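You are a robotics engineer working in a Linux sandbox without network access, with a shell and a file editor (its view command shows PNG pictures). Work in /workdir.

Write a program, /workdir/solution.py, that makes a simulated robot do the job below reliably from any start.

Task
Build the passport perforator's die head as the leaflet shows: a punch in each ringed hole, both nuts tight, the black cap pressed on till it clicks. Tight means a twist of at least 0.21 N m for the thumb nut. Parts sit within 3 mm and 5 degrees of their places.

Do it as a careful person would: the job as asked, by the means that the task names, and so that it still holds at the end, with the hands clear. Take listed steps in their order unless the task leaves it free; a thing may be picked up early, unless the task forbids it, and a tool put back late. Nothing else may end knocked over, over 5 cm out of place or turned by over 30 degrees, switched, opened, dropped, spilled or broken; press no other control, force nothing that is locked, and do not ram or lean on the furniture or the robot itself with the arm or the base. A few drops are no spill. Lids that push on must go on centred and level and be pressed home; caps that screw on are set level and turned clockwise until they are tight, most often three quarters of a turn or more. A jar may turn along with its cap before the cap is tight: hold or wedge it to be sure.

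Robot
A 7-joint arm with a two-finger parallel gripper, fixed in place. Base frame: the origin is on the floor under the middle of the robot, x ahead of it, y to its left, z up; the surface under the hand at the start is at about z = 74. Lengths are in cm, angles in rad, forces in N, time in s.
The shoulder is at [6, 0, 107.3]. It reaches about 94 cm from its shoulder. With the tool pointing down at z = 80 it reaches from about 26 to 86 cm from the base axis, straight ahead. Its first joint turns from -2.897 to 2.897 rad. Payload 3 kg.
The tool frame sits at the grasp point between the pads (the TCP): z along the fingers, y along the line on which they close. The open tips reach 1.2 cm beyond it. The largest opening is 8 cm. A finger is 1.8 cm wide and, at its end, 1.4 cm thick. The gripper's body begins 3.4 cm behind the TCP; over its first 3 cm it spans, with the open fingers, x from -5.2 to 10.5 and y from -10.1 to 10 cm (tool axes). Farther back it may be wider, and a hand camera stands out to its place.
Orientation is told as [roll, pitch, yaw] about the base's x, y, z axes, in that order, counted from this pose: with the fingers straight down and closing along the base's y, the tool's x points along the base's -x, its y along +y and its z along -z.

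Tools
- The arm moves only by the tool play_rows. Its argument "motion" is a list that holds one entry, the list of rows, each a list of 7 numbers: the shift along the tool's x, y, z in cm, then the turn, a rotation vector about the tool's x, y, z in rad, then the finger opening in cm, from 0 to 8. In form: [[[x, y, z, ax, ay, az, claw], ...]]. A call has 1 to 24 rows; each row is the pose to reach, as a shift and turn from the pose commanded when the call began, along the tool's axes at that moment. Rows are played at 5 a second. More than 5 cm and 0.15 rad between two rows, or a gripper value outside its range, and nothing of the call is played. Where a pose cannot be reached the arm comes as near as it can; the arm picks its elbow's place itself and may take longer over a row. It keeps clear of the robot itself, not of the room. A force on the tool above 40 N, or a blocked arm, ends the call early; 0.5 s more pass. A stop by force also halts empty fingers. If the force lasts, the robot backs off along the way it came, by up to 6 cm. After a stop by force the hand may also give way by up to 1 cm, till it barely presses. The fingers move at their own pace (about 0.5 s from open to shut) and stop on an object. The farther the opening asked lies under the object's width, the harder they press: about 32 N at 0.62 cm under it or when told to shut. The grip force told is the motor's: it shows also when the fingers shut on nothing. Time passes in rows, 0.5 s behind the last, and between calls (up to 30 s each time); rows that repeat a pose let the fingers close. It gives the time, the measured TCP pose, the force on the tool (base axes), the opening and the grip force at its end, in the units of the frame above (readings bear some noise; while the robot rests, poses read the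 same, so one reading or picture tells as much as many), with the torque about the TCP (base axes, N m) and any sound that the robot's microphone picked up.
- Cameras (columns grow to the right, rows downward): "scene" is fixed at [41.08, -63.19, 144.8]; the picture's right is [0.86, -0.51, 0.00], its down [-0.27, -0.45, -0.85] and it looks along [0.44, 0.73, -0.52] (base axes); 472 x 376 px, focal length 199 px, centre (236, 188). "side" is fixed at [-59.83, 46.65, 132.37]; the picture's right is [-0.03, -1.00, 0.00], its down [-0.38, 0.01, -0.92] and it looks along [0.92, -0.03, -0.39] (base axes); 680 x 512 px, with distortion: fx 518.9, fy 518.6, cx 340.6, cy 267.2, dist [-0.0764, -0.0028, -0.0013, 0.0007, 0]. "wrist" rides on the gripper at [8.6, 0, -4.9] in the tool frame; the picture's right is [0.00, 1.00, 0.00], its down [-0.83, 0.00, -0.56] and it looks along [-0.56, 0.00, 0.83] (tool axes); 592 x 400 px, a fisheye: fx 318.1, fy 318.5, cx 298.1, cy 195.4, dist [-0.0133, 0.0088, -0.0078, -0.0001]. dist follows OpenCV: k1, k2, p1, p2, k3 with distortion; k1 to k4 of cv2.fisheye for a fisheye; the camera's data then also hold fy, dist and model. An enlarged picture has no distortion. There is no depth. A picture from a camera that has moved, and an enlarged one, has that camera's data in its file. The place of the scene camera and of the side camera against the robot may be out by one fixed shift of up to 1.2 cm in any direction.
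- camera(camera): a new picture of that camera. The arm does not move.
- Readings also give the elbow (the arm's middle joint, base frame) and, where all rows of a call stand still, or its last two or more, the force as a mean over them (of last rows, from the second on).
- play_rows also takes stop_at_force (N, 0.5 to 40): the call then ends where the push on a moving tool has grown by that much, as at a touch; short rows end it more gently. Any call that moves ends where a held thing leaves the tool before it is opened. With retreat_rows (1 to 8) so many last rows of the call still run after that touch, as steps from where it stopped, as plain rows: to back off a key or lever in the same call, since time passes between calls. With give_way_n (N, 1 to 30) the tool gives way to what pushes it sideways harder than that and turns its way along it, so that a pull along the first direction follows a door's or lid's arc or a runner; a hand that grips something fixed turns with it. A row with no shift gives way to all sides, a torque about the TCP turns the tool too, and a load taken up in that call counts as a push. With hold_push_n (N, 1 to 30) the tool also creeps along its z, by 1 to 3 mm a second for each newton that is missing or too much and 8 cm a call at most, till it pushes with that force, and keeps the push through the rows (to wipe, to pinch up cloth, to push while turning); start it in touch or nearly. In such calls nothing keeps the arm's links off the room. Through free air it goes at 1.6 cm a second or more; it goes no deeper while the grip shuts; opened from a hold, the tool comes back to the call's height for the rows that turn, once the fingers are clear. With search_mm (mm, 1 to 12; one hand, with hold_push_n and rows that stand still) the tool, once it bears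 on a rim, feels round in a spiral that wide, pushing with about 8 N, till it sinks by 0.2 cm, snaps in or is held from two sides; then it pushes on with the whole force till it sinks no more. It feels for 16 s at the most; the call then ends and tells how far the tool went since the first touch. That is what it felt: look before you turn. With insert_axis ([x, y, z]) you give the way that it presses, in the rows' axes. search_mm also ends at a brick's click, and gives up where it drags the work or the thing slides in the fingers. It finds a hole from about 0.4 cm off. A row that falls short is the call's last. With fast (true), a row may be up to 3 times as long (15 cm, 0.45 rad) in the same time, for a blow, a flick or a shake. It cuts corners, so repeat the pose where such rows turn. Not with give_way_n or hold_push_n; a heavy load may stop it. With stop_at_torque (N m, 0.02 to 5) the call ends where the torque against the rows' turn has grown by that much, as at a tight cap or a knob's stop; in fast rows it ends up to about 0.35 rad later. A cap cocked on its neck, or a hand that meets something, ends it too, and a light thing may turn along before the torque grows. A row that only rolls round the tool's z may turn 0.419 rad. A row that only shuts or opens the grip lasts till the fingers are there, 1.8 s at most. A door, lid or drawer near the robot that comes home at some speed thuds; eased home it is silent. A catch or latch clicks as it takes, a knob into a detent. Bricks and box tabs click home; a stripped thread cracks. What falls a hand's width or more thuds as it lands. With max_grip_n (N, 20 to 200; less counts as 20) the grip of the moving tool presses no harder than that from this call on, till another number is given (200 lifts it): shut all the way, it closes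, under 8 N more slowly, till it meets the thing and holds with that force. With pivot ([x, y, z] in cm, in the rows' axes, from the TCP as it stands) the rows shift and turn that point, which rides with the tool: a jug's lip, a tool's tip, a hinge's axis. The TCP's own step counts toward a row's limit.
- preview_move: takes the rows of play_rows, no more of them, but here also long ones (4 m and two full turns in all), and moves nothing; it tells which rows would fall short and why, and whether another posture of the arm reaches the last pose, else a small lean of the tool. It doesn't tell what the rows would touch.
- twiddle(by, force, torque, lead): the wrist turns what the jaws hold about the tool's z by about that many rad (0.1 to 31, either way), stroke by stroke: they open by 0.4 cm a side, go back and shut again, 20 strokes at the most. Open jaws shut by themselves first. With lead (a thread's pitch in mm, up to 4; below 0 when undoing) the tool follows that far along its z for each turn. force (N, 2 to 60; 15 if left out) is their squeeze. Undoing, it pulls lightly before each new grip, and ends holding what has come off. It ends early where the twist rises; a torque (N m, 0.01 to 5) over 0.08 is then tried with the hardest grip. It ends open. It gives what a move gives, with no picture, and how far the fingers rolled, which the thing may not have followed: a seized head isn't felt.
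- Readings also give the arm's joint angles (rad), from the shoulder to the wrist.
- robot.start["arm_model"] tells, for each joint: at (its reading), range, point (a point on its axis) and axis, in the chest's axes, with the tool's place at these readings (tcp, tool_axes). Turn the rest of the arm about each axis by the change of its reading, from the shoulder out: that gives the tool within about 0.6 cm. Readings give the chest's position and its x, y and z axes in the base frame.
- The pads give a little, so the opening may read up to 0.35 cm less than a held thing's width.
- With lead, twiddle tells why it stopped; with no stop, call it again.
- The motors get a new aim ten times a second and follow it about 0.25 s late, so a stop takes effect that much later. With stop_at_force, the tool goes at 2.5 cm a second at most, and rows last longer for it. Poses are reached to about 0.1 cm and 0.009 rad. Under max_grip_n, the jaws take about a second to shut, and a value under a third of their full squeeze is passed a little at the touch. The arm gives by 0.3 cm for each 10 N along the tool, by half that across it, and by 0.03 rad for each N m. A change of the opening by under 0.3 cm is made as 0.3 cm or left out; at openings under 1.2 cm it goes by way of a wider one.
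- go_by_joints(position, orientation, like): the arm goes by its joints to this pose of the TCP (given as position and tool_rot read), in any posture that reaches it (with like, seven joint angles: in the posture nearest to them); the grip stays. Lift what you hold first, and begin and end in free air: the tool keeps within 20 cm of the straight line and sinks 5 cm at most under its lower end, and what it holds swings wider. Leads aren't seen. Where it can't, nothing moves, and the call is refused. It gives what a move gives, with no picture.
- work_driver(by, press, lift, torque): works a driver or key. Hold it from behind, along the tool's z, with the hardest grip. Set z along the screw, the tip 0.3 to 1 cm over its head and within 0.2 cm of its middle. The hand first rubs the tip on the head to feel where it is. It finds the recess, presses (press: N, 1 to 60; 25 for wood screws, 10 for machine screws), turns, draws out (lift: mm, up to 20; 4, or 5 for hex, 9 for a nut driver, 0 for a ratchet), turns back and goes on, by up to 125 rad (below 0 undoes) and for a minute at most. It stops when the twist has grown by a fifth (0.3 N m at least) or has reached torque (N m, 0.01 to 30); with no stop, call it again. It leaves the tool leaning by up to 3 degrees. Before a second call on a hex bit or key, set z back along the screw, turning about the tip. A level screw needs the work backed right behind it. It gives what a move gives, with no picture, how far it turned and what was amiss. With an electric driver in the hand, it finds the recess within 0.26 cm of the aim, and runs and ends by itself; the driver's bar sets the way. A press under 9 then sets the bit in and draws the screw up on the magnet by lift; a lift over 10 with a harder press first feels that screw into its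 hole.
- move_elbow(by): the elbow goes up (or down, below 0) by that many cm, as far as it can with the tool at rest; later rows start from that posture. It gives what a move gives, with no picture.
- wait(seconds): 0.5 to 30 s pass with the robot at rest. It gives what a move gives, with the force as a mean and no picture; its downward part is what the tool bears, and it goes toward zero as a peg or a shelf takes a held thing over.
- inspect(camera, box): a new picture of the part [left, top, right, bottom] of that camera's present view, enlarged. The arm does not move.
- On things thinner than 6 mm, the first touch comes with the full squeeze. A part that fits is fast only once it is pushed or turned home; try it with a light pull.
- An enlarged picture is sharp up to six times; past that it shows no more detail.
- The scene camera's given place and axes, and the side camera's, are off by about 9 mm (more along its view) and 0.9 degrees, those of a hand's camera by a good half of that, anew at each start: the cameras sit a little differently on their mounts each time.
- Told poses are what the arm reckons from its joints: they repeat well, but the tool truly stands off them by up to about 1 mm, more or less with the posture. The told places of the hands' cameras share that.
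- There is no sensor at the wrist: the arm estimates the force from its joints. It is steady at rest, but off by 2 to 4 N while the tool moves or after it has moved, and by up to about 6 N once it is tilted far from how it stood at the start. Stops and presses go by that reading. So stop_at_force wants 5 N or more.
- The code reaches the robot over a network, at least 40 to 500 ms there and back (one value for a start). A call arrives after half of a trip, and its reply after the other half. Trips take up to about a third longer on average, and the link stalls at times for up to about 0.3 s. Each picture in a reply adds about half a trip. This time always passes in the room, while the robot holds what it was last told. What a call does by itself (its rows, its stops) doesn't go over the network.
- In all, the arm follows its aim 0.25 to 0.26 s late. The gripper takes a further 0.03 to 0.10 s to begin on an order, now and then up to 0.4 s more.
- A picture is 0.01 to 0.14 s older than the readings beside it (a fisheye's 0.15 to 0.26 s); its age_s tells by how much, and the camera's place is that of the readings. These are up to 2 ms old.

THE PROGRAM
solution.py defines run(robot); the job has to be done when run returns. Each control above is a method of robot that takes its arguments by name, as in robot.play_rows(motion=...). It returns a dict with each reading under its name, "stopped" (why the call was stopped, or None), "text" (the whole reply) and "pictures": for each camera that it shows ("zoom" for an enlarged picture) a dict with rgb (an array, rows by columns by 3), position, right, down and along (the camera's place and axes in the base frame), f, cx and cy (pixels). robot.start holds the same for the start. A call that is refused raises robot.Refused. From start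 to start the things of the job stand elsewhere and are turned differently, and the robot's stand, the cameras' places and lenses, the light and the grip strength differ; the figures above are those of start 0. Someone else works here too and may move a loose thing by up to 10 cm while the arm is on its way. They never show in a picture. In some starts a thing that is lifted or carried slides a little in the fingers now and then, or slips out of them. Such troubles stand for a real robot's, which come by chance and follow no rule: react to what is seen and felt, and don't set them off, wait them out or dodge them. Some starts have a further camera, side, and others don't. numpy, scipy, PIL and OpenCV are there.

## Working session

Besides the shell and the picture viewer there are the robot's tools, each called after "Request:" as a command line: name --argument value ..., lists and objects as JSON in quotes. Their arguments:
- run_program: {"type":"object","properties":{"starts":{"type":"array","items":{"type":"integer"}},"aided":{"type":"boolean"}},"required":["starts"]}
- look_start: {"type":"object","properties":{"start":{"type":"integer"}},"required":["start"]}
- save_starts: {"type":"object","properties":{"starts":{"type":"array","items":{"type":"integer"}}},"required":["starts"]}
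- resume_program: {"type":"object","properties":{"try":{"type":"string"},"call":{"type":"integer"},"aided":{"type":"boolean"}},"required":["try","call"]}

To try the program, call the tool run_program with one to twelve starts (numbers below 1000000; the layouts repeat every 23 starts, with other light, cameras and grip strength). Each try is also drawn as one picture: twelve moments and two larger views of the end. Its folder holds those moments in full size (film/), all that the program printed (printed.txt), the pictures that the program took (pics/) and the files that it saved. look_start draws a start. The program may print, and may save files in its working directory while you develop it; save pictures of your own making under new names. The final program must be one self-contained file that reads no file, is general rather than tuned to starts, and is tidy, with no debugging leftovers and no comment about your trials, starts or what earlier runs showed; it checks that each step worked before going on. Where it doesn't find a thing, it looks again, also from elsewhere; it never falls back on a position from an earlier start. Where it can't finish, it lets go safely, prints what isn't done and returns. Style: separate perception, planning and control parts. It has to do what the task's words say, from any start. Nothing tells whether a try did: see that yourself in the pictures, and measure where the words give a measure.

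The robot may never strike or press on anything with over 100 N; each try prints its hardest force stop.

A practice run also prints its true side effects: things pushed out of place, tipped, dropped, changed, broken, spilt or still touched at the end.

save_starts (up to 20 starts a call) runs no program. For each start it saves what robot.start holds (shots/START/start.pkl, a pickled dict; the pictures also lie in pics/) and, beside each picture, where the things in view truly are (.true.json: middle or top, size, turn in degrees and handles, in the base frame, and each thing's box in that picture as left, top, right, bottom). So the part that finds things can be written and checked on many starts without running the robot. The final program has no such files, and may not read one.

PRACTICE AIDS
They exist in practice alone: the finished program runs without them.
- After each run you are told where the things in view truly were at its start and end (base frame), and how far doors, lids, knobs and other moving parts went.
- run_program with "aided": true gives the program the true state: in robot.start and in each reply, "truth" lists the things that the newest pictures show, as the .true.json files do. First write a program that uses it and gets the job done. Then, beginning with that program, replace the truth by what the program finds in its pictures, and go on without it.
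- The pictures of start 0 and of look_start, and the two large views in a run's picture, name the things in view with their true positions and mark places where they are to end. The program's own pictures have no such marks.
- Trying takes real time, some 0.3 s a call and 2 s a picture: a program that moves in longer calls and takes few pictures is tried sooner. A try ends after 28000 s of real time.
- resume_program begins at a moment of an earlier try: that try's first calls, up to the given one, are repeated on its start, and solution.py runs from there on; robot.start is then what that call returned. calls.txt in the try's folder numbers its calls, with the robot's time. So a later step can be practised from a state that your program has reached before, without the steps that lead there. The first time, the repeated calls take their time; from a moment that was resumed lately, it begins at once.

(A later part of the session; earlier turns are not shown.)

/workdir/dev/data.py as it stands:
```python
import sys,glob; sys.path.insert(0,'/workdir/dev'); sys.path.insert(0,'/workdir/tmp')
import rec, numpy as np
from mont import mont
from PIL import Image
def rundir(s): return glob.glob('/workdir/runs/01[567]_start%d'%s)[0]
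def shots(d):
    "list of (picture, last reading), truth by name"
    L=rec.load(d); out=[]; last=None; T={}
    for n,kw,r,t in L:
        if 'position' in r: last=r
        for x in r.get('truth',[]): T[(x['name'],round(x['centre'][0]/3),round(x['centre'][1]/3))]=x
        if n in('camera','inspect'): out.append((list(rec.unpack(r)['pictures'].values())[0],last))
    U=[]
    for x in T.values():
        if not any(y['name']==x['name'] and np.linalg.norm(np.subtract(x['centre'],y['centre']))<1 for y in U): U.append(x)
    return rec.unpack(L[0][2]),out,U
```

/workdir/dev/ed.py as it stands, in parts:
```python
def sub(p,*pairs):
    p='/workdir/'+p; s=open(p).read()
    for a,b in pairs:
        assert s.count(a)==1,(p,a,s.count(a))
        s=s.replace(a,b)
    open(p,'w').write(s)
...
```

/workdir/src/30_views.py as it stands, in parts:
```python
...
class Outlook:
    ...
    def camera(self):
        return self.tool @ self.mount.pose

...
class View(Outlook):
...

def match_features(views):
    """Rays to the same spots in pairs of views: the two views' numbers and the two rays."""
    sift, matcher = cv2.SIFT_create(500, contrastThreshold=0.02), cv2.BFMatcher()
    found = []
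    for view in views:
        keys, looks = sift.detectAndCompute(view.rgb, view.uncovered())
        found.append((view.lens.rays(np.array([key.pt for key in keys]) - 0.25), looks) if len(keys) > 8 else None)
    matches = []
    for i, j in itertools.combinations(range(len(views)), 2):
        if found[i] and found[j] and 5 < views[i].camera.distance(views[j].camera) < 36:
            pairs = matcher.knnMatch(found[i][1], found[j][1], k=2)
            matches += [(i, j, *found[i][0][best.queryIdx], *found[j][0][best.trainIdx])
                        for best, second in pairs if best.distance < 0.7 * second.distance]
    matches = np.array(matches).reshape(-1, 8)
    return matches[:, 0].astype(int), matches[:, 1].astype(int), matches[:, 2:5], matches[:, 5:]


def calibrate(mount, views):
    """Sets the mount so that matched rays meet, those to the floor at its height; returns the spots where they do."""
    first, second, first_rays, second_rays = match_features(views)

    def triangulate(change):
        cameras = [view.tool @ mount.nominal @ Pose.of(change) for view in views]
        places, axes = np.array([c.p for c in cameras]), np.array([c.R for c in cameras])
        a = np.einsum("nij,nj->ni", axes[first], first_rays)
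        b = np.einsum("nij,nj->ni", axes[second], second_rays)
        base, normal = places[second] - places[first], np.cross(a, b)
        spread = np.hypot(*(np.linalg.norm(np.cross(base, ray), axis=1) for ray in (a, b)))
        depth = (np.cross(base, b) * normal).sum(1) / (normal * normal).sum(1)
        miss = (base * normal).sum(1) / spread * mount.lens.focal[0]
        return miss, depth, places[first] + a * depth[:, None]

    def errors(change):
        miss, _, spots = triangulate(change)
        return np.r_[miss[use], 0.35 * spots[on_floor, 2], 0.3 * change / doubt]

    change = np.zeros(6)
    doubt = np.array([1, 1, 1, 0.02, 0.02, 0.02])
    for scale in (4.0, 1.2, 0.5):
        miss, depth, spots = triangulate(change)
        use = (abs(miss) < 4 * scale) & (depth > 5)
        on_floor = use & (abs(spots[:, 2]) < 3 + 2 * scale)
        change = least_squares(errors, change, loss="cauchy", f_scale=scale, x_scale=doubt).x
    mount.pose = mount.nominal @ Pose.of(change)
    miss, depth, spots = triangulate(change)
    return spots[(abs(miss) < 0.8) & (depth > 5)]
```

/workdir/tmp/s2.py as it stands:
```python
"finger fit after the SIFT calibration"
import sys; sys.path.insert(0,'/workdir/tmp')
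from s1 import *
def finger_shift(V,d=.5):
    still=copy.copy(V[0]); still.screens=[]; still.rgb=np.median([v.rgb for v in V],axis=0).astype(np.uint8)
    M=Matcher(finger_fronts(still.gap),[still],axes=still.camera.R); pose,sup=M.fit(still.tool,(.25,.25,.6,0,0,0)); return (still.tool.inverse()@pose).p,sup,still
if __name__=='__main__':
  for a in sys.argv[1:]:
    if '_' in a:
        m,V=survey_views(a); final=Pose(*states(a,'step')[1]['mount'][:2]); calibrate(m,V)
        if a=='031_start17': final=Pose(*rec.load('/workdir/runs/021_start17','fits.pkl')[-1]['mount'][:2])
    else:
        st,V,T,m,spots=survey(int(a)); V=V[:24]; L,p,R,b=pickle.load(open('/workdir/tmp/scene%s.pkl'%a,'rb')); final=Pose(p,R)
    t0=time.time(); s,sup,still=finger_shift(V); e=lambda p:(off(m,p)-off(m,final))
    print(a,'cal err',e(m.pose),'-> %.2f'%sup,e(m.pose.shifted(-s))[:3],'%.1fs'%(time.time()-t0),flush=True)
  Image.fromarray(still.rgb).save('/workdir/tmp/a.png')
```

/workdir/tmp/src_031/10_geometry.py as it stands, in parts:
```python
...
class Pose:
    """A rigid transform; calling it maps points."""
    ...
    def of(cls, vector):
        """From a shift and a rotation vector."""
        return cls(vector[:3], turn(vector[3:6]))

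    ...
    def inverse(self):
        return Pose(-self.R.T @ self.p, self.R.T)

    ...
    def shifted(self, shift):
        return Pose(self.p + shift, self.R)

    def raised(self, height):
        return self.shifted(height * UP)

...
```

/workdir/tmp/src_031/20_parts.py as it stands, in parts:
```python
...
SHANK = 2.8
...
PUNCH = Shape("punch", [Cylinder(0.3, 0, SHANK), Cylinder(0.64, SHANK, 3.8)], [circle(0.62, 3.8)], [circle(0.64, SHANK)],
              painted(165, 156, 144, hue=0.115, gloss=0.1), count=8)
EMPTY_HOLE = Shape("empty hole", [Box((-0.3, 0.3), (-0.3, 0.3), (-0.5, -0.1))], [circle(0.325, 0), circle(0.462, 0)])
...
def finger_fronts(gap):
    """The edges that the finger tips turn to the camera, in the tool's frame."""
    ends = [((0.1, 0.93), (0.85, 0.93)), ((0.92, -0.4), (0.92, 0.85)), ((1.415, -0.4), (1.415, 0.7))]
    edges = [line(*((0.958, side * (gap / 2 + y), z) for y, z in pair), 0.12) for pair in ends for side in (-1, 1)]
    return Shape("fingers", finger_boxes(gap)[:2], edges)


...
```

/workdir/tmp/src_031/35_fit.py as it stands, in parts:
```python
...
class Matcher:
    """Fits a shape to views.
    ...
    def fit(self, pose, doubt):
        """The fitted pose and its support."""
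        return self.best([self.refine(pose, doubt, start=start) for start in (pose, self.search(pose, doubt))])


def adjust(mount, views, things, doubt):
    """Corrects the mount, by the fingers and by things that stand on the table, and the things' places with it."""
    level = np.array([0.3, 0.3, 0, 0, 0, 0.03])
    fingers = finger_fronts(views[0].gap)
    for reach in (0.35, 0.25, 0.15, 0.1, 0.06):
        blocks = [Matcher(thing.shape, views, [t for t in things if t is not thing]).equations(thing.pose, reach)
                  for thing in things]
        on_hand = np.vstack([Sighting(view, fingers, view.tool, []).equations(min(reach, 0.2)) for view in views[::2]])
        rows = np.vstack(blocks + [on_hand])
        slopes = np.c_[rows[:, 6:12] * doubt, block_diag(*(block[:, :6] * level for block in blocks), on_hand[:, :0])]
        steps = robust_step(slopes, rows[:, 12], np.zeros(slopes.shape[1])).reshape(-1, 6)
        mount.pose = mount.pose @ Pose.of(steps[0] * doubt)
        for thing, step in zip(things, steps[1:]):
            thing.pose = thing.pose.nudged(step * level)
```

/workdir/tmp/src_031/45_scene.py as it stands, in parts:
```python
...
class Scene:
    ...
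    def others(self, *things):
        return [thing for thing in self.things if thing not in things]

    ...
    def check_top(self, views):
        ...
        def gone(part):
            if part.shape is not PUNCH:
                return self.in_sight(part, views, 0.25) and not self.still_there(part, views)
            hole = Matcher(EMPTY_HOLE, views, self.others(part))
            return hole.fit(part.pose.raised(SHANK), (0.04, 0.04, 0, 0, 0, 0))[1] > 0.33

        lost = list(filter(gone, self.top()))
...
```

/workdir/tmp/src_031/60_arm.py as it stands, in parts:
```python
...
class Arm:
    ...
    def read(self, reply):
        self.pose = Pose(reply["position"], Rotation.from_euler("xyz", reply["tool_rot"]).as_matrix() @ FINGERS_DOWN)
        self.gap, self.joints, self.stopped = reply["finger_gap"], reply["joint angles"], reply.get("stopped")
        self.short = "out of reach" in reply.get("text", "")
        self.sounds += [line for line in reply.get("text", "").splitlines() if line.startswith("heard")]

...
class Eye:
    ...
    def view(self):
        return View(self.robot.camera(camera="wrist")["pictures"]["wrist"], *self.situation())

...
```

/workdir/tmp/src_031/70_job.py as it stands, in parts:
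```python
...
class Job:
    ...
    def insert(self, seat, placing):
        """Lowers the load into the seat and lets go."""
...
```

```bash
cd /workdir; cat src/60_arm.py; sed -n 1,260p src/70_job.py
```

```text
# =====================================================================================
# Control
# =====================================================================================


class Mishap(Exception):
    """A step didn't work; it may be tried again after a look round the place, if one is given."""

    def __init__(self, reason, place=None):
        super().__init__(reason)
        self.place = place


class Arm:
    """Moves the hand through poses given in the base frame."""

    ROWS_PER_CALL = 24

    def __init__(self, robot):
        self.robot, self.claw, self.sounds, self.load = robot, 8.0, [], None
        self.read(robot.start)
        self.aim = self.pose

    def read(self, reply):
        self.pose = Pose(reply["position"], Rotation.from_euler("xyz", reply["tool_rot"]).as_matrix() @ FINGERS_DOWN)
        self.gap, self.joints, self.stopped = reply["finger_gap"], reply["joint angles"], reply.get("stopped")
        self.short = "out of reach" in reply.get("text", "")
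        self.sounds += [line for line in reply.get("text", "").splitlines() if line.startswith("heard")]

    def lost_load(self):
        return self.load is not None and (self.gap < self.load.width / 2 or "left the tool" in (self.stopped or ""))

    def play(self, path, claw=None, **options):
        """Goes through the poses; False if the arm was stopped or fell short."""
        self.claw = self.claw if claw is None else claw
        for first in range(0, len(path), self.ROWS_PER_CALL):
            poses = path[first:first + self.ROWS_PER_CALL]
            steps = [self.aim.inverse() @ pose for pose in poses]
            rows = [np.r_[step.p, turn_vector(step.R), self.claw].tolist() for step in steps]
            self.read(self.robot.play_rows(motion=[rows], **options))
            if self.stopped or self.short:
                self.aim = self.pose
                if self.lost_load():
                    raise Mishap(f"the {self.load.thing.shape.name} slipped out of the fingers")
                return False
            self.aim = poses[-1]
        self.aim = self.aim.toward(self.pose, 0.5)
        return True

    def swing(self, pose, joints):
        """Goes by the joints to a pose in free air, in the given posture; False if there is no way."""
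        angles = Rotation.from_matrix(pose.R @ FINGERS_DOWN).as_euler("xyz")
        try:
            self.read(self.robot.go_by_joints(position=pose.p.tolist(), orientation=angles.tolist(), like=joints.tolist()))
        except self.robot.Refused:
            return False
        self.aim = self.pose
        if self.stopped:
            raise Mishap(f"the arm was stopped ({self.stopped})")
        return True

    def move(self, pose, claw=None):
        """Goes straight to a pose in free air and comes to rest there."""
        if not self.play(straight(self.aim, pose) + [pose], claw):
            raise Mishap(f"the arm was stopped ({self.stopped or 'out of reach'})")

    def feel(self, pose, step=0.4, force=7.0):
        """Goes straight toward a pose, slowly at last, till it is there or touches something; tells how far short it is."""
        near = pose.toward(self.aim, min(1, 0.45 / (pose.distance(self.aim) + 1e-6)))
        self.play(straight(self.aim, near, step) + straight(near, pose, min(step, 0.12)), stop_at_force=force)
        return self.pose.distance(pose)

    def descend(self, pose, step=0.4):
        """Feels down to a pose; False if something is in the way. As the force reading wavers, a touch has to come twice."""
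        if self.feel(pose, step) < 0.3:
            return True
        self.move(self.aim.raised(0.4))
        return self.feel(pose, step) < 0.3

    def line_up(self, pose):
        """Comes down the last bit to a pose, as exactly as the joints allow."""
        self.move(pose.raised(0.5))
        for height in (0.25, 0.1, 0.0):
            if height < 0.25 and np.linalg.norm((self.pose.p - pose.p)[:2]) < 0.04 and self.pose.angle(pose) < 0.007:
                break
            self.move(pose.raised(height))

    def wiggle(self, reach):
        """Circles ever wider under a light push, to slip off a rim."""
        start = self.aim
        path = [start.nudged(np.array([reach * s * np.cos(16 * s), reach * s * np.sin(16 * s), -0.15, 0, 0, 0.01 * np.sin(25 * s)]))
                for s in np.linspace(0.05, 1, 20)]
        self.play(path + [start.raised(-0.15)], stop_at_force=25)

    def wipe(self, shift, push):
        """Presses on what is under the fingers and goes along by the shift."""
        self.play([self.aim] * 3 + straight(self.aim, self.aim.shifted(shift), 0.25), hold_push_n=push)
        self.aim = self.pose

    def set_fingers(self, claw):
        self.play([self.aim], claw)

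    def twiddle(self, **options):
        self.read(self.robot.twiddle(**options))
        self.aim, self.claw = self.pose, self.gap


class Eye:
    """Takes views with the wrist camera."""

    def __init__(self, robot, arm):
        self.robot, self.arm = robot, arm
        self.mount = Mount(arm.pose, robot.camera(camera="wrist")["pictures"]["wrist"])

    def situation(self):
        return self.arm.pose, self.arm.gap, self.mount, self.arm.load

    def view(self):
        return View(self.robot.camera(camera="wrist")["pictures"]["wrist"], *self.situation())

    def close_up(self, centre, radius):
        """An enlarged view of a place."""
        lens = self.mount.lens
        local = (self.arm.pose @ self.mount.pose).inverse()(centre)
        half = np.clip(radius / np.linalg.norm(local) * lens.focal[0], 50, 190)
        middle = np.clip(lens.pixels(local), half, lens.size - half)
        box = [int(side) for side in (*(middle - half), *(middle + half))]
        picture = self.robot.inspect(camera="wrist", box=box)["pictures"]["zoom"]
        return View(picture, *self.situation())
class Handler:
    """Looks round, travels, picks parts up and sets them down."""

    SURVEY_HEIGHT = TABLE + 30.5
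    SURVEY_RINGS = ((42, 0.0, 0.25), (58, -1.5, 0.35), (68, -3.0, 0.45))
    SURVEY_STEP = 0.37

    def __init__(self, robot):
        self.arm = Arm(robot)
        self.eye = Eye(robot, self.arm)
        self.kinematics = Kinematics(robot.start)
        self.scene = Scene()
        self.middle_bearing = self.kinematics.bearing(self.arm.aim.p)
        self.failed_grasps, self.suspects, self.searches = [], [], 0

    def planner(self, *but):
        return Planner(self.kinematics, self.scene.others(*but), self.arm.aim)

    def go(self, pose, claw=None):
        """Travels to a pose, clear of all things, and keeps the elbow up."""
        claw = self.arm.claw if claw is None else claw
        for _ in range(3):
            path = self.planner().route(pose, max(claw, self.arm.gap), self.arm.load)
            if path is None:
                raise Mishap("there is no free way")
            arrived = self.arm.play(path + [pose], claw)
            if self.arm.stopped:
                raise Mishap(f"the arm was stopped on its way ({self.arm.stopped})", self.arm.pose.p)
            self.lift_elbow(0.45 if arrived else 0.1)
            if arrived:
                return
        raise Mishap("the arm doesn't get there")

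    def lift_elbow(self, slack):
        """Brings the arm back to its elbow-up posture, from high enough for the hand's dip on the way."""
        here = self.arm.aim
        joints = self.kinematics.solve(here)
        if joints is None or abs(joints - self.arm.joints).max() < slack:
            return
        lift = self.planner().headroom(self.arm.joints, joints, self.arm.gap, self.arm.load)
        if lift == 0:
            self.arm.swing(here, joints)
        elif lift and self.kinematics.solve(here.raised(lift)) is not None:
            self.arm.move(here.raised(lift))
            self.arm.swing(here.raised(lift), joints)
            self.arm.move(here)

    def lookout(self, pose, points, shifts):
        """The pose, shifted as little as needed for the camera to see the points past the load."""
        planner, load = self.planner(), self.arm.load

        def cost(tool):
            room = planner.room(tool, self.arm.gap, load, 1.0)
            shown = Outlook(tool, self.arm.gap, self.eye.mount, load).shows(points).mean()
            return planner.strain(tool) + 0.05 * tool.distance(pose) - 3 * shown - 5 * room

        return min((pose.shifted(shift) for shift in shifts), key=cost)

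    def ring_views(self, ring, bearings):
        """Views from high up along an arc round the shoulder, from the nearer end on."""
        radius, spin, pitch = ring
        here = self.kinematics.bearing(self.arm.aim.p)
        views = []
        for bearing in sorted((b for b in bearings if abs(b) < 2.5), reverse=here > np.mean(bearings)):
            pose = self.kinematics.from_polar(radius, bearing, self.SURVEY_HEIGHT, spin, pitch)
            if self.arm.swing(pose, self.kinematics.solve(pose)):
                views.append(self.eye.view())
        return views

    def survey(self):
        """Finds with a first sweep which way the things on the table lie, then each of them."""
        swept = self.middle_bearing + self.SURVEY_STEP * np.arange(-2, 3)
        views = self.ring_views(self.SURVEY_RINGS[0], swept)
        spots = [spot for spot in calibrate(self.eye.mount, views) if abs(spot[2] - TABLE - 12) < 16 and 35 < np.hypot(*spot[:2]) < 100]
        if len(spots) > 10:
            self.middle_bearing = np.percentile([self.kinematics.bearing(spot) for spot in spots], (5, 95)).mean()
        bearings = self.middle_bearing + self.SURVEY_STEP * np.arange(-2.5, 3)
        further = [b for b in bearings if abs(swept - b).min() > 0.6 * self.SURVEY_STEP]
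        views += self.ring_views(self.SURVEY_RINGS[0], further) if further else []
        for ring in self.SURVEY_RINGS[1:]:
            views += self.ring_views(ring, bearings)
        corners = np.array([self.kinematics.from_polar(radius, self.middle_bearing + bearing, 0, 0).p[:2]
                            for radius in (24, 100) for bearing in np.linspace(-1.3, 1.3, 9)])
        self.scene.survey(views, corners.min(0), corners.max(0))

    def look_round(self, centre, radius=16.0):
        """Looks at a place from several sides and brings the scene up to date there."""
        centre = np.array([*centre[:2], TABLE + 1])
        views = []
        for pose in self.planner().viewpoints(centre, 1.7 * radius, 8.0):
            if self.arm.load:
                pose = self.lookout(pose, centre + circle(radius / 2, 0)[0], circle(12, 0, count=8)[0].tolist() + [0 * UP])
            self.go(pose, None if self.arm.load else 8.0)
            views.append(self.eye.view())
        if views:
            self.scene.revise(views, centre, radius)

    def search_table(self):
        """Looks over the whole table for what is missing, each time from other places."""
        self.searches += 1
        bearings = self.middle_bearing + self.SURVEY_STEP * (np.arange(-3, 3) + 0.38 * self.searches % 1)
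        self.go(self.kinematics.from_polar(50, self.kinematics.bearing(self.arm.aim.p), self.SURVEY_HEIGHT, -1.0, 0.3), 8.0)
        views = [view for ring in self.SURVEY_RINGS for view in self.ring_views(ring, bearings)]
        self.scene.revise(views, self.kinematics.from_polar(45, self.middle_bearing, TABLE, 0).p, 55)

    def check_place(self, target):
        """Makes sure by a view from here that the target, and the things round it, are still in their places."""
        views = [self.eye.view()]
        neighbours = [thing for thing in self.scene.near(target.middle, 14)
                      if thing not in (target, *self.suspects) and self.scene.in_sight(thing, views)]
        gone = [thing for thing in neighbours if not self.scene.still_there(thing, views)]
        self.suspects += gone
        if target.shape.round and target.pose.tilt > 0.05:
            views.append(self.eye.close_up(target.middle, 3.5))
        if gone or not self.scene.track(target, views, usual_doubt(target.shape, target.pose) / 2):
            raise Mishap(f"things have moved round the {target.shape.name}", target.middle)

    def pick(self, thing, use_cost, rough=False):
        """Takes a thing up; False if there is no way to grasp it."""
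        seen_from = None
        for _ in range(4):
            grasp, _ = self.planner(thing).grasp(thing, use_cost, self.failed_grasps, rough)
            if grasp is None:
                return False
            hover = grasp.tool.raised(Planner.HOVER)
            if seen_from and seen_from.distance(hover) < 2.5 and seen_from.angle(hover) < 0.6:
                break
            self.failed_grasps.append(grasp.tool)
            self.go(hover, grasp.width + FINGER_ROOM)
            self.failed_grasps.pop()
            self.check_place(thing)
            seen_from = hover
        self.failed_grasps.append(grasp.tool)
        self.take(thing, grasp)
        self.failed_grasps.pop()
        self.arm.move(hover)
        return True

    def take(self, thing, grasp):
        """Comes down round a thing from just above, and shuts the fingers on it."""
        hover = grasp.tool.raised(Planner.HOVER)
        self.arm.move(hover, grasp.width + FINGER_ROOM)
        if not self.arm.descend(grasp.tool.raised(-0.05 * (grasp.width == PLATE_WIDTH)), 0.5):
            raise Mishap(f"the fingers didn't get down round the {thing.shape.name}", thing.middle)
        self.arm.set_fingers(0.0)
        if not grasp.fits(self.arm.gap):
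            raise Mishap(f"the fingers didn't shut on the {thing.shape.name}", thing.middle)
        self.arm.load = Load(thing, self.arm.pose.inverse() @ thing.pose, min(grasp.width, self.arm.gap + 0.4))
        self.scene.take(thing)

    def drag_free(self, plate):
        """Drags a plate away from what it leans on or lies against, if there is a way, and looks where it is then."""
        way = self.planner(plate).dragging(plate, self.scene.table)
        if way is None:
            raise Mishap(f"the {plate.shape.name} can't be grasped", plate.middle)
        tool, shift = way
        self.go(tool.raised(Planner.HOVER), 0.0)
        self.arm.feel(tool.raised(-1.0), 0.25)
        self.arm.wipe(shift, 14)
        self.arm.move(self.arm.aim.raised(Planner.HOVER))
        self.look_round(plate.middle + shift)

    def track_load(self, views):
        """Finds from views how the load sits in the fingers; False if it doesn't show there."""
        load, tool = self.arm.load, self.arm.pose
        square = squeezed(load.grip, load.thing.shape)
        guesses = [(square, (0.12, 0.03, 0.12, 0.01, 0.04, 0.01)), (load.grip, (0.12, 0.05, 0.12, 0.03, 0.04, 0.01)),
                   (square, (0.4, 0.04, 0.4, 0.03, 0.2, 0.03))]
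        if load.thing.shape is NUT:
            guesses.append((square @ Pose(2 * UP, turn((np.pi, 0, 0))), guesses[0][1]))
        matcher = Matcher(load.thing.shape, views, self.scene.things, tool.R, tool.R @ (0.4 * UP - square.p))
        pose, rating = matcher.best([matcher.fit(tool @ grip, doubt)[0] for grip, doubt in guesses])
        if rating > LEAST_RATING:
            load.grip = tool.inverse() @ pose
        return rating > LEAST_RATING

    def release(self, rise):
        """Lets go of the load where it is and draws the hand up."""
        load, self.arm.load = self.arm.load, None
        load.thing.pose = self.arm.pose @ load.grip
        self.scene.put(load.thing)
        self.arm.set_fingers(load.width + FINGER_ROOM)
        self.arm.move(self.arm.aim.raised(rise))

    def free_spots(self, thing, near):
        return list(itertools.islice(self.planner(thing).free_spots(thing.shape, self.scene.table, near), 0, 40, 8))

    def stowing_cost(self, thing):
        """A function that rates a load of this thing by how upright it can be set down."""
        planner, spots = self.planner(thing), self.free_spots(thing, thing.middle)[:1]
        return lambda load: next((3 * tilt for tilt, *_ in planner.stowings(load, spots)), np.inf)

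    def set_aside(self, use_cost=None):
        """Puts the load on a free spot of the table, if it can be so that a grasp for its use is then possible."""
        load, planner = self.arm.load, self.planner()
        self.track_load([self.eye.view()])
        ways = list(itertools.islice(planner.stowings(load, self.free_spots(load.thing, self.arm.pose.p)), 12))
        if not ways:
            raise Mishap(f"there is no free spot for the {load.thing.shape.name}")
        handy = (way for way in ways if use_cost and planner.grasp(Thing(load.thing.shape, way[2]), use_cost)[0])
        _, placing, rest = next(handy, ways[0])
        tool = (placing.goal @ load.grip.inverse()).raised(placing.drop)
        self.go(tool.raised(Planner.HOVER))
        self.arm.descend(tool, 0.3)
        self.release(Planner.HOVER)
        load.thing.pose = rest

    def let_go(self):
        """Sets the load on a free spot or, failing that, on whatever is under it."""
        try:
            self.set_aside()
        except Mishap:
            if self.arm.load and not self.arm.lost_load():
                height = self.planner().height(self.arm.pose, self.arm.gap, self.arm.load)
                self.arm.descend(self.arm.aim.raised(0.1 - height))
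                self.release(Planner.HOVER)

    def get_clear(self):
        """Lets go of what isn't a load, and lifts the hand out from between the things."""
        if self.arm.lost_load():
            self.arm.load, self.scene.held = None, []
        if not self.arm.load and self.arm.claw == 0:
            self.arm.set_fingers(min(8.0, self.arm.gap + FINGER_ROOM))
        low = self.planner().height(self.arm.pose, self.arm.gap, self.arm.load)
        self.arm.play(straight(self.arm.aim, self.arm.aim.raised(np.clip(POST_TOP + 1.5 - low, 0.5, 10))))

    def recover(self, place):
        """Gets the hand clear after a mishap, and looks ever more widely for what has changed."""
        place = self.arm.pose.p if self.arm.lost_load() else place
        self.get_clear()
        if place is not None:
            self.look_round(place)
        if self.scene.parts_missing() and not self.arm.load:
            self.look_round(self.scene.stack()[0].pose.p, 12.0)
        if self.scene.parts_missing() and not self.arm.load:
            self.search_table()


class Job:
    """Builds the die head step by step."""

    PITCH = 0.125
    NUT_GRIP = 30
    TRIES = 8

    def __init__(self, robot):
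        self.hand = Handler(robot)
        self.arm, self.eye, self.scene = self.hand.arm, self.hand.eye, self.hand.scene
        self.refused = robot.Refused

    def steps(self):
        """The leaflet's steps in their order: what is done, and how."""
        seats = [(f"seat a {seat.shape.name}", partial(self.fill, seat)) for seat in SEATS]
        nuts = [(f"{verb} a thumb nut", partial(action, seat))
                for verb, action in (("run down", self.run_down), ("tighten", self.tighten))
                for seat in SEATS if seat.shape is NUT]
        return [("find the parts", self.find_parts), *seats[:-1], *nuts, seats[-1], ("press the cap home", self.press_cap)]

    def run(self):
        steps = self.steps()
```

```bash
cd /workdir; sed -n 260,510p src/70_job.py; echo '{}' > dev/cfg.json
```

```text
        steps = self.steps()
        try:
            while steps:
                self.persist(steps[0][1])
                steps.pop(0)
        except (Mishap, self.refused) as trouble:
            left = Counter(name for name, _ in steps)
            print(f"Stopped, as {trouble.args[0]}. Not done:", ", ".join(f"{name} ({count}x)" for name, count in left.items()))
        else:
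            print("The die head is built.")
        self.stand_clear()

    def persist(self, step):
        """Tries a step till it works, with a recovery after each mishap."""
        trouble = None
        for _ in range(self.TRIES):
            try:
                if trouble:
                    self.hand.recover(trouble.place)
                return step()
            except Mishap as mishap:
                trouble = mishap
        raise trouble

    def stand_clear(self):
        """Puts down what the hand still holds and lifts it away."""
        try:
            self.hand.get_clear()
            if self.arm.load:
                self.hand.let_go()
            self.arm.move(self.arm.aim.raised(np.clip(TABLE + 22 - self.arm.aim.p[2], 0, 12)))
        except (Mishap, self.refused) as trouble:
            print(f"The hand isn't clear, as {trouble.args[0]}.")

    def find_parts(self):
        self.hand.survey()
        if not self.scene.all(SHOE):
            raise Mishap("the die shoe isn't in sight")

    def base(self, shape):
        return next(thing for thing in self.scene.stack() if thing.shape is shape)

    def placing(self, seat, planner, load, turns=36):
        return planner.placing(load, alike(seat.pose(self.base(seat.base)), seat.shape, turns), seat.entry, seat.drop)

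    def seat_cost(self, seat, planner):
        """A function that rates a load for the seat."""
        return lambda load: self.placing(seat, planner, load, 12)[1]

    def fetch(self, seat):
        """Takes up a part for the seat, first one that has landed on the stack; False if room had to be made for it first."""
        parts = sorted(self.scene.loose(seat.shape), key=lambda part: -self.hand.kinematics.polar(part.pose)[0])
        if not parts:
            raise Mishap(f"no loose {seat.shape.name} is in sight")
        strays = [part for part in parts if part.middle[2] > TABLE + 2.5]
        if self.pick_any(strays, seat):
            return True
        if any(map(self.make_room, strays)):
            return False
        if self.pick_any([part for part in parts if part not in strays], seat):
            return True
        if seat.shape.round:
            raise Mishap(f"the {seat.shape.name} can't be grasped", parts[0].middle)
        self.hand.drag_free(parts[0])
        return False

    def make_room(self, stray):
        """Takes out the seated punch that is nearest to a stray part and sets it aside; False if there is none to take."""
        def gap(punch):
            return np.linalg.norm(stray.cloud() - punch.pose(UP * PUNCH.height), axis=1).min()

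        for punch in sorted((part for part in self.scene.top() if part.shape is PUNCH), key=gap):
            if gap(punch) < 3.0 and self.hand.pick(punch, self.hand.stowing_cost(punch)):
                self.hand.set_aside()
                return True
        return False

    def pick_any(self, parts, seat):
        """Takes up one of the parts with a grasp that suits the seat, or else with one that lets it be set down more handily."""
        return (any(self.hand.pick(part, self.seat_cost(seat, self.hand.planner(part))) for part in parts)
                or any(self.hand.pick(part, self.hand.stowing_cost(part), rough=True) for part in parts))

    def fill(self, last):
        """Sees to it that a seat, and each seat before it, has its part; gives that of the last."""
        seats = SEATS[:SEATS.index(last) + 1]
        for _ in range(16):
            parts = {seat: self.scene.occupant(seat) for seat in SEATS if seat in seats or seat.shape is last.shape}
            empty = [seat for seat in seats if parts[seat] is None]
            if not empty:
                return parts[last]
            if self.arm.load and self.arm.load.thing.shape is not empty[0].shape:
                self.hand.set_aside()
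            if self.arm.load or self.fetch(empty[0]):
                self.deliver(empty[0])
        raise Mishap(f"no grasp of the {last.shape.name} suits its seat")

    def deliver(self, seat):
        """Puts the load on the seat or, if it can't go there as it is held, sets it down for a better grasp."""
        part, placing = self.arm.load.thing, self.arm.load.misses < 2 and self.sight(seat)
        if placing:
            self.insert(seat, placing)
            self.confirm(seat, part)
        else:
            self.hand.set_aside(self.seat_cost(seat, self.hand.planner()))

    def sight(self, seat):
        """Brings the load over the seat and measures both; gives the placing, or None if the grasp doesn't suit."""
        load, base = self.arm.load, self.base(seat.base)
        for _ in range(3):
            placing, _ = self.placing(seat, self.hand.planner(), load)
            if placing is None:
                return None
            hover = (placing.goal @ load.grip.inverse()).raised(seat.entry + 1.6)
            self.hand.go(hover if seat.shape.round else self.plate_lookout(hover))
            on_base = base.pose.inverse() @ placing.goal
            views = [self.eye.view()]
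            if seat.shape.round:
                views.append(self.eye.close_up(seat.pose(base).p + (seat.entry + 1.6) * UP, 3.2))
            if not self.hand.track_load(views):
                load.misses += 1
                raise Mishap(f"the {seat.shape.name} doesn't show in the fingers")
            if not self.scene.track_stack(views, base):
                raise Mishap("the stack isn't in its place", base.middle)
            if not self.scene.check_top(views):
                self.hand.set_aside()
                raise Mishap("a part has left its seat", base.middle)
            placing, _ = self.hand.planner().placing(load, [base.pose @ on_base], seat.entry, seat.drop)
            if placing and (placing.goal @ load.grip.inverse()).angle(hover) < 0.15:
                return placing
        return None

    def plate_lookout(self, hover):
        """A pose near the hover from which the plate hides neither the posts nor the parts it is to lie on."""
        shoe = self.base(SHOE).pose
        posts = [shoe(circle(0.7, z, x)[0]) for x in POSTS for z in (POST_TOP - 1, POST_TOP)]
        below = [part.middle + circle(0.7, 1.0)[0] for part in self.scene.top()]
        shifts = [side * reach * shoe.R[:, 1] for side in (-1, 1) for reach in (4.5, 6, 7.5, 9, 10.5)]
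        return self.hand.lookout(hover, np.vstack(posts + below), shifts)

    def insert(self, seat, placing):
        """Lowers the load into the seat and lets go."""
        tool = placing.goal @ self.arm.load.grip.inverse()
        self.arm.move(tool.raised(seat.entry + 1.6))
        self.arm.line_up(tool.raised(seat.entry + 0.3))
        for reach in (0.18, 0.18, 0.35, 0):
            self.arm.feel(Pose((*self.arm.aim.p[:2], tool.p[2] + max(placing.drop, 0.05)), self.arm.aim.R), 0.25)
            if self.arm.pose.p[2] - tool.p[2] - placing.drop < 0.3:
                return self.hand.release(max(4.0, seat.entry - placing.drop))
            if reach:
                self.arm.wiggle(reach)
        self.arm.load.misses += 1
        raise Mishap(f"the {seat.shape.name} doesn't go home")

    def confirm(self, seat, part):
        """Checks by a view that the part has come to rest in its seat."""
        base = self.base(seat.base)
        part.pose = min(alike(seat.pose(base), part.shape), key=part.pose.angle)
        self.scene.seated.append(part)
        views = [self.eye.view()]
        self.scene.track_stack(views)
        pose = self.scene.locate(part, views, (0.04, 0.04, 0.3, 0.01, 0.01, 0.005))
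        if pose is None or pose.distance(part.pose) > 0.35:
            self.scene.seated.remove(part)
            raise Mishap(f"the {part.shape.name} isn't in its seat", base.middle)
        if not self.scene.check_top(views):
            raise Mishap("a part has left its seat", base.middle)

    def over_nut(self, nut, spin, rise=0.0):
        return Pose(nut.pose.p + (1.55 + rise) * UP, hand_axes(self.hand.kinematics.bearing(nut.pose.p) - spin))

    def gauge(self, nut):
        """Looks at a nut from above it; tells how far it has yet to go down."""
        self.hand.go(self.over_nut(nut, self.hand.kinematics.spin(self.arm.aim), 4.0), 3.8)
        views = [self.eye.view(), self.eye.close_up(nut.middle, 3.0)]
        plate = self.base(BACKING_PLATE)
        if not self.scene.track_stack(views) or not self.scene.track(nut, views, (0.02, 0.02, 0.25, 0, 0, 0)):
            raise Mishap("the thumb nut doesn't show on its post", nut.middle)
        return plate.pose.inverse()(nut.pose.p)[2] - 0.6

    def strokes(self, nut, angle):
        """Turns a nut clockwise by the angle, stroke by stroke, following it down."""
        kinematics = self.hand.kinematics
        offset = self.arm.joints[6] - kinematics.spin(self.arm.pose)
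        low, high = kinematics.low[6] - offset + 0.25, kinematics.high[6] - offset - 0.25
        count = int(angle / (high - low)) + 1
        stroke = angle / count
        low = np.clip(kinematics.spin(self.arm.aim), low, high - stroke)
        self.hand.go(self.over_nut(nut, low, 3.0), 3.8)
        if not self.arm.descend(self.over_nut(nut, low)):
            raise Mishap("the fingers didn't get down round the thumb nut")
        spins = np.linspace(low, low + stroke, int(stroke / 0.4) + 2)
        for number in range(count):
            if number:
                self.arm.play([self.over_nut(nut, spin) for spin in spins[::-1]], 3.8)
            sink = (spins - low) * self.PITCH / (2 * np.pi)
            path = [self.over_nut(nut, spin, -depth) for spin, depth in zip(spins, sink)]
            if not self.arm.play(path, 0.0, max_grip_n=self.NUT_GRIP):
                raise Mishap(f"turning the thumb nut was stopped ({self.arm.stopped})")
            nut.pose = nut.pose.raised(-sink[-1])
        self.arm.set_fingers(3.8)

    def run_down(self, seat):
        """Screws a nut down to just over the plate, so that neither nut tips the plate."""
        nut = self.fill(seat)
        for _ in range(3):
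            height = self.gauge(nut)
            if height < 0.22:
                return
            self.strokes(nut, (height - 0.08) / self.PITCH * 2 * np.pi)
        raise Mishap("the thumb nut doesn't run down")

    def tighten(self, seat):
        """Turns a nut till the twist has risen, then once more with the full grip."""
        nut = self.fill(seat)
        self.gauge(nut)
        if not self.arm.descend(self.over_nut(nut, self.hand.kinematics.spin(self.arm.aim))):
            raise Mishap("the fingers didn't get down round the thumb nut")
        for _ in range(2):
            self.arm.twiddle(by=12.0, lead=10 * self.PITCH, torque=0.26)
            if self.arm.stopped:
                break
        self.gauge(nut)
        self.strokes(nut, 2.0)
        if self.gauge(nut) > 0.25:
            raise Mishap("the thumb nut isn't down on the plate")

    def press_cap(self):
        """Presses on the cap with the shut fingers, ever harder till it clicks."""
        cap = self.fill(SEATS[-1])
        spin = self.hand.kinematics.spin(self.arm.aim)
        top = Pose(cap.pose.p + (CAP.height + 1.2) * UP, hand_axes(self.hand.kinematics.bearing(cap.pose.p) - spin))
        self.hand.go(top.raised(2.5), 0.0)
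        self.arm.sounds.clear()
        for force in (20, 28, 36):
            self.arm.move(top.raised(0.5))
            self.arm.feel(top.raised(-1.6), 0.1, force)
            if self.arm.sounds:
                break
        self.arm.move(top.raised(4.0))
        if not self.arm.sounds:
            raise Mishap("the cap doesn't click")


def run(robot):
    Job(robot).run()
```

```bash
cd /workdir; export OMP_NUM_THREADS=1 OPENBLAS_NUM_THREADS=1; cat tmp/s1.py; cat dev/build.sh; cat dev/lib.py; python tmp/s2.py 031_start17 031_start1 031_start2 031_start38 030_start36; ls runs | tail -30
```

```text
"calibration on the survey views of a run"
import sys; sys.path.insert(0,'/workdir/dev')
from corpus import *
cv2.setNumThreads(1)
def survey_views(run):
    L=log(run); m=Mount(toolpose(L[0][2]),rec.unpack(L[1][2])['pictures']['wrist']); n1=states(run,'step')[1]['n'] if len(states(run,'step'))>1 else 40; V=[]; last=L[0][2]
    for i,(n,kw,r,t) in enumerate(L[:n1+1]):
        if 'position' in r: last=r
        if n=='camera' and i>1: V.append(View(rec.unpack(r)['pictures']['wrist'],toolpose(last),last['finger_gap'],m)); V[-1].n=i
    return m,V
def off(m,p): d=m.nominal.inverse()@p; return np.r_[d.p,turn_vector(d.R)*100].round(2)
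if __name__=='__main__':
  for run in sys.argv[1:]:
    m,V=survey_views(run); S=states(run,'step'); final=Pose(*S[min(1,len(S)-1)]['mount'][:2]); sp=calibrate(m,V)
    print(run,len(V),'spots',len(sp),'floor',(abs(sp[:,2])<3).sum(),'table',(abs(sp[:,2]-74)<3).sum(),'cal',off(m,m.pose),'final',off(m,final),flush=True)
#!/bin/bash
# build.sh [dev]  -> solution.py
cd /workdir
python - "$@" <<'PY'
import glob,sys
parts=[open(f).read().strip('\n') for f in sorted(glob.glob('src/[0-9]*.py'))]
text=parts[0]+'\n'+'\n\n\n'.join(parts[1:])+'\n'
if 'dev' in sys.argv: text+=open('dev/wrap.py').read()
compile(text,'solution.py','exec'); open('solution.py','w').write(text); print(len(text.splitlines()),'lines')
PY
"dev: the program's modules plus helpers"
import sys,glob,time,pickle; sys.path.insert(0,'/workdir/dev')
from data import *
for _f in sorted(glob.glob('/workdir/src/[1-9]*.py')): exec(compile(open(_f).read(),_f,'exec'))
np.set_printoptions(precision=3,suppress=True,linewidth=200)
def toolpose(r): return Pose(r['position'],Rotation.from_euler('xyz',r['tool_rot']).as_matrix()@FINGERS_DOWN)
def survey(s,cal=True):
    st,S,T=shots(rundir(s)); m=Mount(toolpose(st),st['pictures']['wrist']); V=[View(p,toolpose(r),r['finger_gap'],m) for p,r in S]; spots=None
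    if cal:
        f='/workdir/tmp/cal%d.pkl'%s
        try: p,R,spots=pickle.load(open(f,'rb')); m.pose=Pose(p,R)
        except FileNotFoundError: spots=calibrate(m,V[:24]); pickle.dump((m.pose.p,m.pose.R,spots),open(f,'wb'))
    return st,V,T,m,spots
NAME={'die shoe':SHOE,'die plate':DIE_PLATE,'punch holder':HOLDER,'backing plate':BACKING_PLATE,'die punch':PUNCH,'urethane spring':SPRING,'thumb nut':NUT,'strike cap':CAP,'punch block':BLOCK,'die plate rest':REST}
def err(t,T):
    mid=t.pose(UP*(4.5 if t.shape is SHOE else t.shape.height/2)); c=[mid-x['centre'] for x in T if NAME.get(x['name']) is t.shape]
    return min(c,key=np.linalg.norm) if c else None
def dump_things(L): return [(t.shape.name,t.pose.p,t.pose.R) for t in L]
def load_things(L):
    S={s.name:s for s in list(NAME.values())+[LEAFLET]}; return [Thing(S[n],Pose(p,R)) for n,p,R in L]
def scene(s):
    st,V,T,m,spots=survey(s); L,p,R,b=pickle.load(open('/workdir/tmp/scene%d.pkl'%s,'rb')); m.pose=Pose(p,R); m.balance=b
    return st,V,T,m,load_things(L)
def draw(view,things,scale=2,box=None,col=(255,0,255)):
    im=cv2.resize(view.rgb,None,fx=scale,fy=scale,interpolation=cv2.INTER_CUBIC)
    for t in things:
        S=Sighting(view,t.shape,t.pose,[o for o in things if o is not t])
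        for u in (S.pixels+.5)*scale-.5: cv2.circle(im,(int(u[0]*16),int(u[1]*16)),12,col,-1,cv2.LINE_AA,4)
    if box is not None:
        c,h=box; u=((view.pixels(np.array(c,float))+.5)*scale).astype(int); h=int(h*scale); im=cv2.copyMakeBorder(im,h,h,h,h,cv2.BORDER_CONSTANT)[max(0,u[1]):u[1]+2*h,max(0,u[0]):u[0]+2*h]
    return Image.fromarray(im)
def best_view(V,c):
    c=np.array(c,float); return min((v for v in V if v.lens.covers(v.pixels(c),60) and v.shows(c[None])[0]),key=lambda v:np.linalg.norm(v.camera.p-c))
031_start17 cal err [-0.16 -0.22  1.24  0.14  0.12  0.01] -> 0.90 [-0.02  0.    0.05] 0.1s
031_start1 cal err [ 0.04  0.03  0.03  0.08 -0.08  0.11] -> 0.91 [ 0.01  0.01 -0.02] 0.1s
031_start2 cal err [-0.01 -0.12  0.8   0.21 -0.03 -0.03] -> 0.92 [ 0.01  0.02 -0.01] 0.1s
031_start38 cal err [ 0.11  0.22 -0.51  0.16 -0.21  0.  ] -> 0.91 [0.02 0.01 0.01] 0.1s
030_start36 cal err [-0.05 -0.03  0.37  0.23  0.   -0.03] -> 0.92 [-0.01  0.02  0.01] 0.1s
024_start21
024_start22
024_start6
024_start7
024_start8
025_start12
026_start12
027_start11
028_start10
029_start10
030_start30
030_start31
030_start32
030_start33
030_start34
030_start35
030_start36
030_start37
030_start38
030_start39
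031_start1
031_start13
031_start17
031_start2
031_start34
031_start35
031_start38
031_start4
031_start5
031_start6
```

```bash
cd /workdir; export OMP_NUM_THREADS=1 OPENBLAS_NUM_THREADS=1; cat dev/ed.py; python - <<'E'
import sys; sys.path.insert(0,'dev')
from ed import sub
s=open('src/30_views.py').read()
i=s.index('def match_features'); tail=s[i:]; open('src/30_views.py','w').write(s[:i].rstrip('\n')+'\n')
s=open('src/35_fit.py').read()
j=s.index('def adjust')
open('src/35_fit.py','w').write(s[:j].rstrip('\n')+'\n')
fing='''def centre_on_fingers(mount, views):
    """Shifts the mount so that the fingers, which stand still in all views, show where they are."""
    still = copy.copy(views[0])
    still.screens, still.rgb = [], np.median([view.rgb for view in views], axis=0).astype(np.uint8)
    matcher = Matcher(finger_fronts(still.gap), [still], axes=still.camera.R)
    pose, support = matcher.fit(still.tool, (0.25, 0.25, 0.6, 0, 0, 0))
    if support > 0.6:
        mount.pose = mount.pose.shifted(-still.tool.inverse()(pose.p))


'''
tail=tail.replace('def calibrate',fing+'def calibrate')
open('src/37_calib.py','w').write(tail.rstrip('\n')+'\n\n\n'+s[j:].rstrip('\n')+'\n')
sub('src/37_calib.py',
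('''    def triangulate(change):
        cameras = [view.tool @ mount.nominal @ Pose.of(change) for view in views]
''','''    def triangulate(on_tool):
        cameras = [view.tool @ on_tool for view in views]
'''),
('''        miss, _, spots = triangulate(change)
        return np.r_''','''        miss, _, spots = triangulate(mount.nominal @ Pose.of(change))
        return np.r_'''),
('''        miss, depth, spots = triangulate(change)
        use =''','''        miss, depth, spots = triangulate(mount.nominal @ Pose.of(change))
        use ='''),
('''    miss, depth, spots = triangulate(change)
    return spots''','''    centre_on_fingers(mount, views)
    miss, depth, spots = triangulate(mount.pose)
    return spots'''))
sub('src/45_scene.py',
('''            hole = Matcher(EMPTY_HOLE, views, self.others(part))
            return hole.fit(part.pose.raised(SHANK), (0.04, 0.04, 0, 0, 0, 0))[1] > 0.33
''','''            _, empty = Matcher(EMPTY_HOLE, views, self.others(part)).fit(part.pose.raised(SHANK), (0.04, 0.04, 0, 0, 0, 0))
            _, filled = Matcher(PUNCH, views, self.others(part)).fit(part.pose, (0.04, 0.04, 0.03, 0, 0, 0))
            return empty > filled + 0.14
'''))
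E
cat src/37_calib.py; python tmp/s1.py 031_start17 031_start2; cat tmp/t10.py; cat tmp/e10.py
```

```text
def sub(p,*pairs):
    p='/workdir/'+p; s=open(p).read()
    for a,b in pairs:
        assert s.count(a)==1,(p,a,s.count(a))
        s=s.replace(a,b)
    open(p,'w').write(s)
def between(p,a,b,new):
    "replaces from the start of a up to (not including) b; b=None: to the end"
    p='/workdir/'+p; s=open(p).read(); assert s.count(a)==1,(p,a,s.count(a)); i=s.index(a); j=len(s) if b is None else s.index(b,i+1)
    open(p,'w').write(s[:i]+new+s[j:])
def match_features(views):
    """Rays to the same spots in pairs of views: the two views' numbers and the two rays."""
    sift, matcher = cv2.SIFT_create(500, contrastThreshold=0.02), cv2.BFMatcher()
    found = []
    for view in views:
        keys, looks = sift.detectAndCompute(view.rgb, view.uncovered())
        found.append((view.lens.rays(np.array([key.pt for key in keys]) - 0.25), looks) if len(keys) > 8 else None)
    matches = []
    for i, j in itertools.combinations(range(len(views)), 2):
        if found[i] and found[j] and 5 < views[i].camera.distance(views[j].camera) < 36:
            pairs = matcher.knnMatch(found[i][1], found[j][1], k=2)
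            matches += [(i, j, *found[i][0][best.queryIdx], *found[j][0][best.trainIdx])
                        for best, second in pairs if best.distance < 0.7 * second.distance]
    matches = np.array(matches).reshape(-1, 8)
    return matches[:, 0].astype(int), matches[:, 1].astype(int), matches[:, 2:5], matches[:, 5:]


def centre_on_fingers(mount, views):
    """Shifts the mount so that the fingers, which stand still in all views, show where they are."""
    still = copy.copy(views[0])
    still.screens, still.rgb = [], np.median([view.rgb for view in views], axis=0).astype(np.uint8)
    matcher = Matcher(finger_fronts(still.gap), [still], axes=still.camera.R)
    pose, support = matcher.fit(still.tool, (0.25, 0.25, 0.6, 0, 0, 0))
    if support > 0.6:
        mount.pose = mount.pose.shifted(-still.tool.inverse()(pose.p))


def calibrate(mount, views):
    """Sets the mount so that matched rays meet, those to the floor at its height; returns the spots where they do."""
    first, second, first_rays, second_rays = match_features(views)

    def triangulate(on_tool):
        cameras = [view.tool @ on_tool for view in views]
        places, axes = np.array([c.p for c in cameras]), np.array([c.R for c in cameras])
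        a = np.einsum("nij,nj->ni", axes[first], first_rays)
        b = np.einsum("nij,nj->ni", axes[second], second_rays)
        base, normal = places[second] - places[first], np.cross(a, b)
        spread = np.hypot(*(np.linalg.norm(np.cross(base, ray), axis=1) for ray in (a, b)))
        depth = (np.cross(base, b) * normal).sum(1) / (normal * normal).sum(1)
        miss = (base * normal).sum(1) / spread * mount.lens.focal[0]
        return miss, depth, places[first] + a * depth[:, None]

    def errors(change):
        miss, _, spots = triangulate(mount.nominal @ Pose.of(change))
        return np.r_[miss[use], 0.35 * spots[on_floor, 2], 0.3 * change / doubt]

    change = np.zeros(6)
    doubt = np.array([1, 1, 1, 0.02, 0.02, 0.02])
    for scale in (4.0, 1.2, 0.5):
        miss, depth, spots = triangulate(mount.nominal @ Pose.of(change))
        use = (abs(miss) < 4 * scale) & (depth > 5)
        on_floor = use & (abs(spots[:, 2]) < 3 + 2 * scale)
        change = least_squares(errors, change, loss="cauchy", f_scale=scale, x_scale=doubt).x
    mount.pose = mount.nominal @ Pose.of(change)
    centre_on_fingers(mount, views)
    miss, depth, spots = triangulate(mount.pose)
    return spots[(abs(miss) < 0.8) & (depth > 5)]


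def adjust(mount, views, things, doubt):
    """Corrects the mount, by the fingers and by things that stand on the table, and the things' places with it."""
    level = np.array([0.3, 0.3, 0, 0, 0, 0.03])
    fingers = finger_fronts(views[0].gap)
    for reach in (0.35, 0.25, 0.15, 0.1, 0.06):
        blocks = [Matcher(thing.shape, views, [t for t in things if t is not thing]).equations(thing.pose, reach)
                  for thing in things]
        on_hand = np.vstack([Sighting(view, fingers, view.tool, []).equations(min(reach, 0.2)) for view in views[::2]])
        rows = np.vstack(blocks + [on_hand])
        slopes = np.c_[rows[:, 6:12] * doubt, block_diag(*(block[:, :6] * level for block in blocks), on_hand[:, :0])]
        steps = robust_step(slopes, rows[:, 12], np.zeros(slopes.shape[1])).reshape(-1, 6)
        mount.pose = mount.pose @ Pose.of(steps[0] * doubt)
        for thing, step in zip(things, steps[1:]):
            thing.pose = thing.pose.nudged(step * level)
031_start17 19 spots 342 floor 23 table 119 cal [-0.01  0.48 -0.27  0.99  0.54 -0.3 ] final [-0.21  0.16  0.92  0.67  0.55 -0.6 ]
031_start2 18 spots 497 floor 26 table 191 cal [ 0.15  0.08 -0.18 -0.05  0.69 -0.1 ] final [ 0.14  0.06 -0.17 -0.26  0.72 -0.07]
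"survey of saved views; writes tmp/scene{s}.pkl"
import sys; sys.path.insert(0,'/workdir/dev')
from lib import *
cv2.setNumThreads(1)
for s in map(int,sys.argv[1:]):
    st,V,T,m,spots=survey(s); W=V[:24]; t0=time.time(); S=Scene(); S.survey(W,(-25,-65),(115,110)); K=S.things
    ins=min(S.table.inset(np.array(x['centre'])) for x in T if x['name'] in NAME)
    print('==',s,len(K),'%.0fs'%(time.time()-t0),'inset %.1f'%ins,'missing',[x.name for x in S.missing()],*['%s(%s t%.2f)'%(t.shape.name,'?' if e is None else '%.1f'%np.linalg.norm(e),t.pose.tilt) for t in K if t.shape not in(LEAFLET,) and ((e:=err(t,T)) is not None and np.linalg.norm(e)>.3 or t.shape.round and t.pose.tilt>.01)],flush=True)
    pickle.dump((dump_things(K),m.pose.p,m.pose.R,m.balance),open('tmp/scene%d.pkl'%s,'wb'))
import pickle,numpy as np
R=sum((pickle.load(open('/workdir/tmp/holes%d.pkl.out'%i,'rb')) for i in (1,2)),[])
np.set_printoptions(precision=2,suppress=True)
X=sorted([r for r in R if r['believed']],key=lambda r:r['punch']-r['ring'])
f=lambda r:print(r['run'],r['n'],r['kind'],r['k'],r['true'],*['%s %.2f'%(k,r[k]) for k in ('ring','head','punch','rings','heads')])
for r in X[7:20]: f(r)
print()
for r in sorted([r for r in R if not r['believed'] and r['rings']>.5],key=lambda r:r['ring']-r['punch'])[:8]: f(r)
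print()
for r in R:
    if r['run']=='031_start38' and r['believed'] and r['ring']>.25 or r['run']=='031_start1' and r['n']==346 and r['k']==5: f(r)
print([(r['run'][4:],r['n'],r['k']) for r in R if r['kind']=='tracba' and r['rings']<.5])
```

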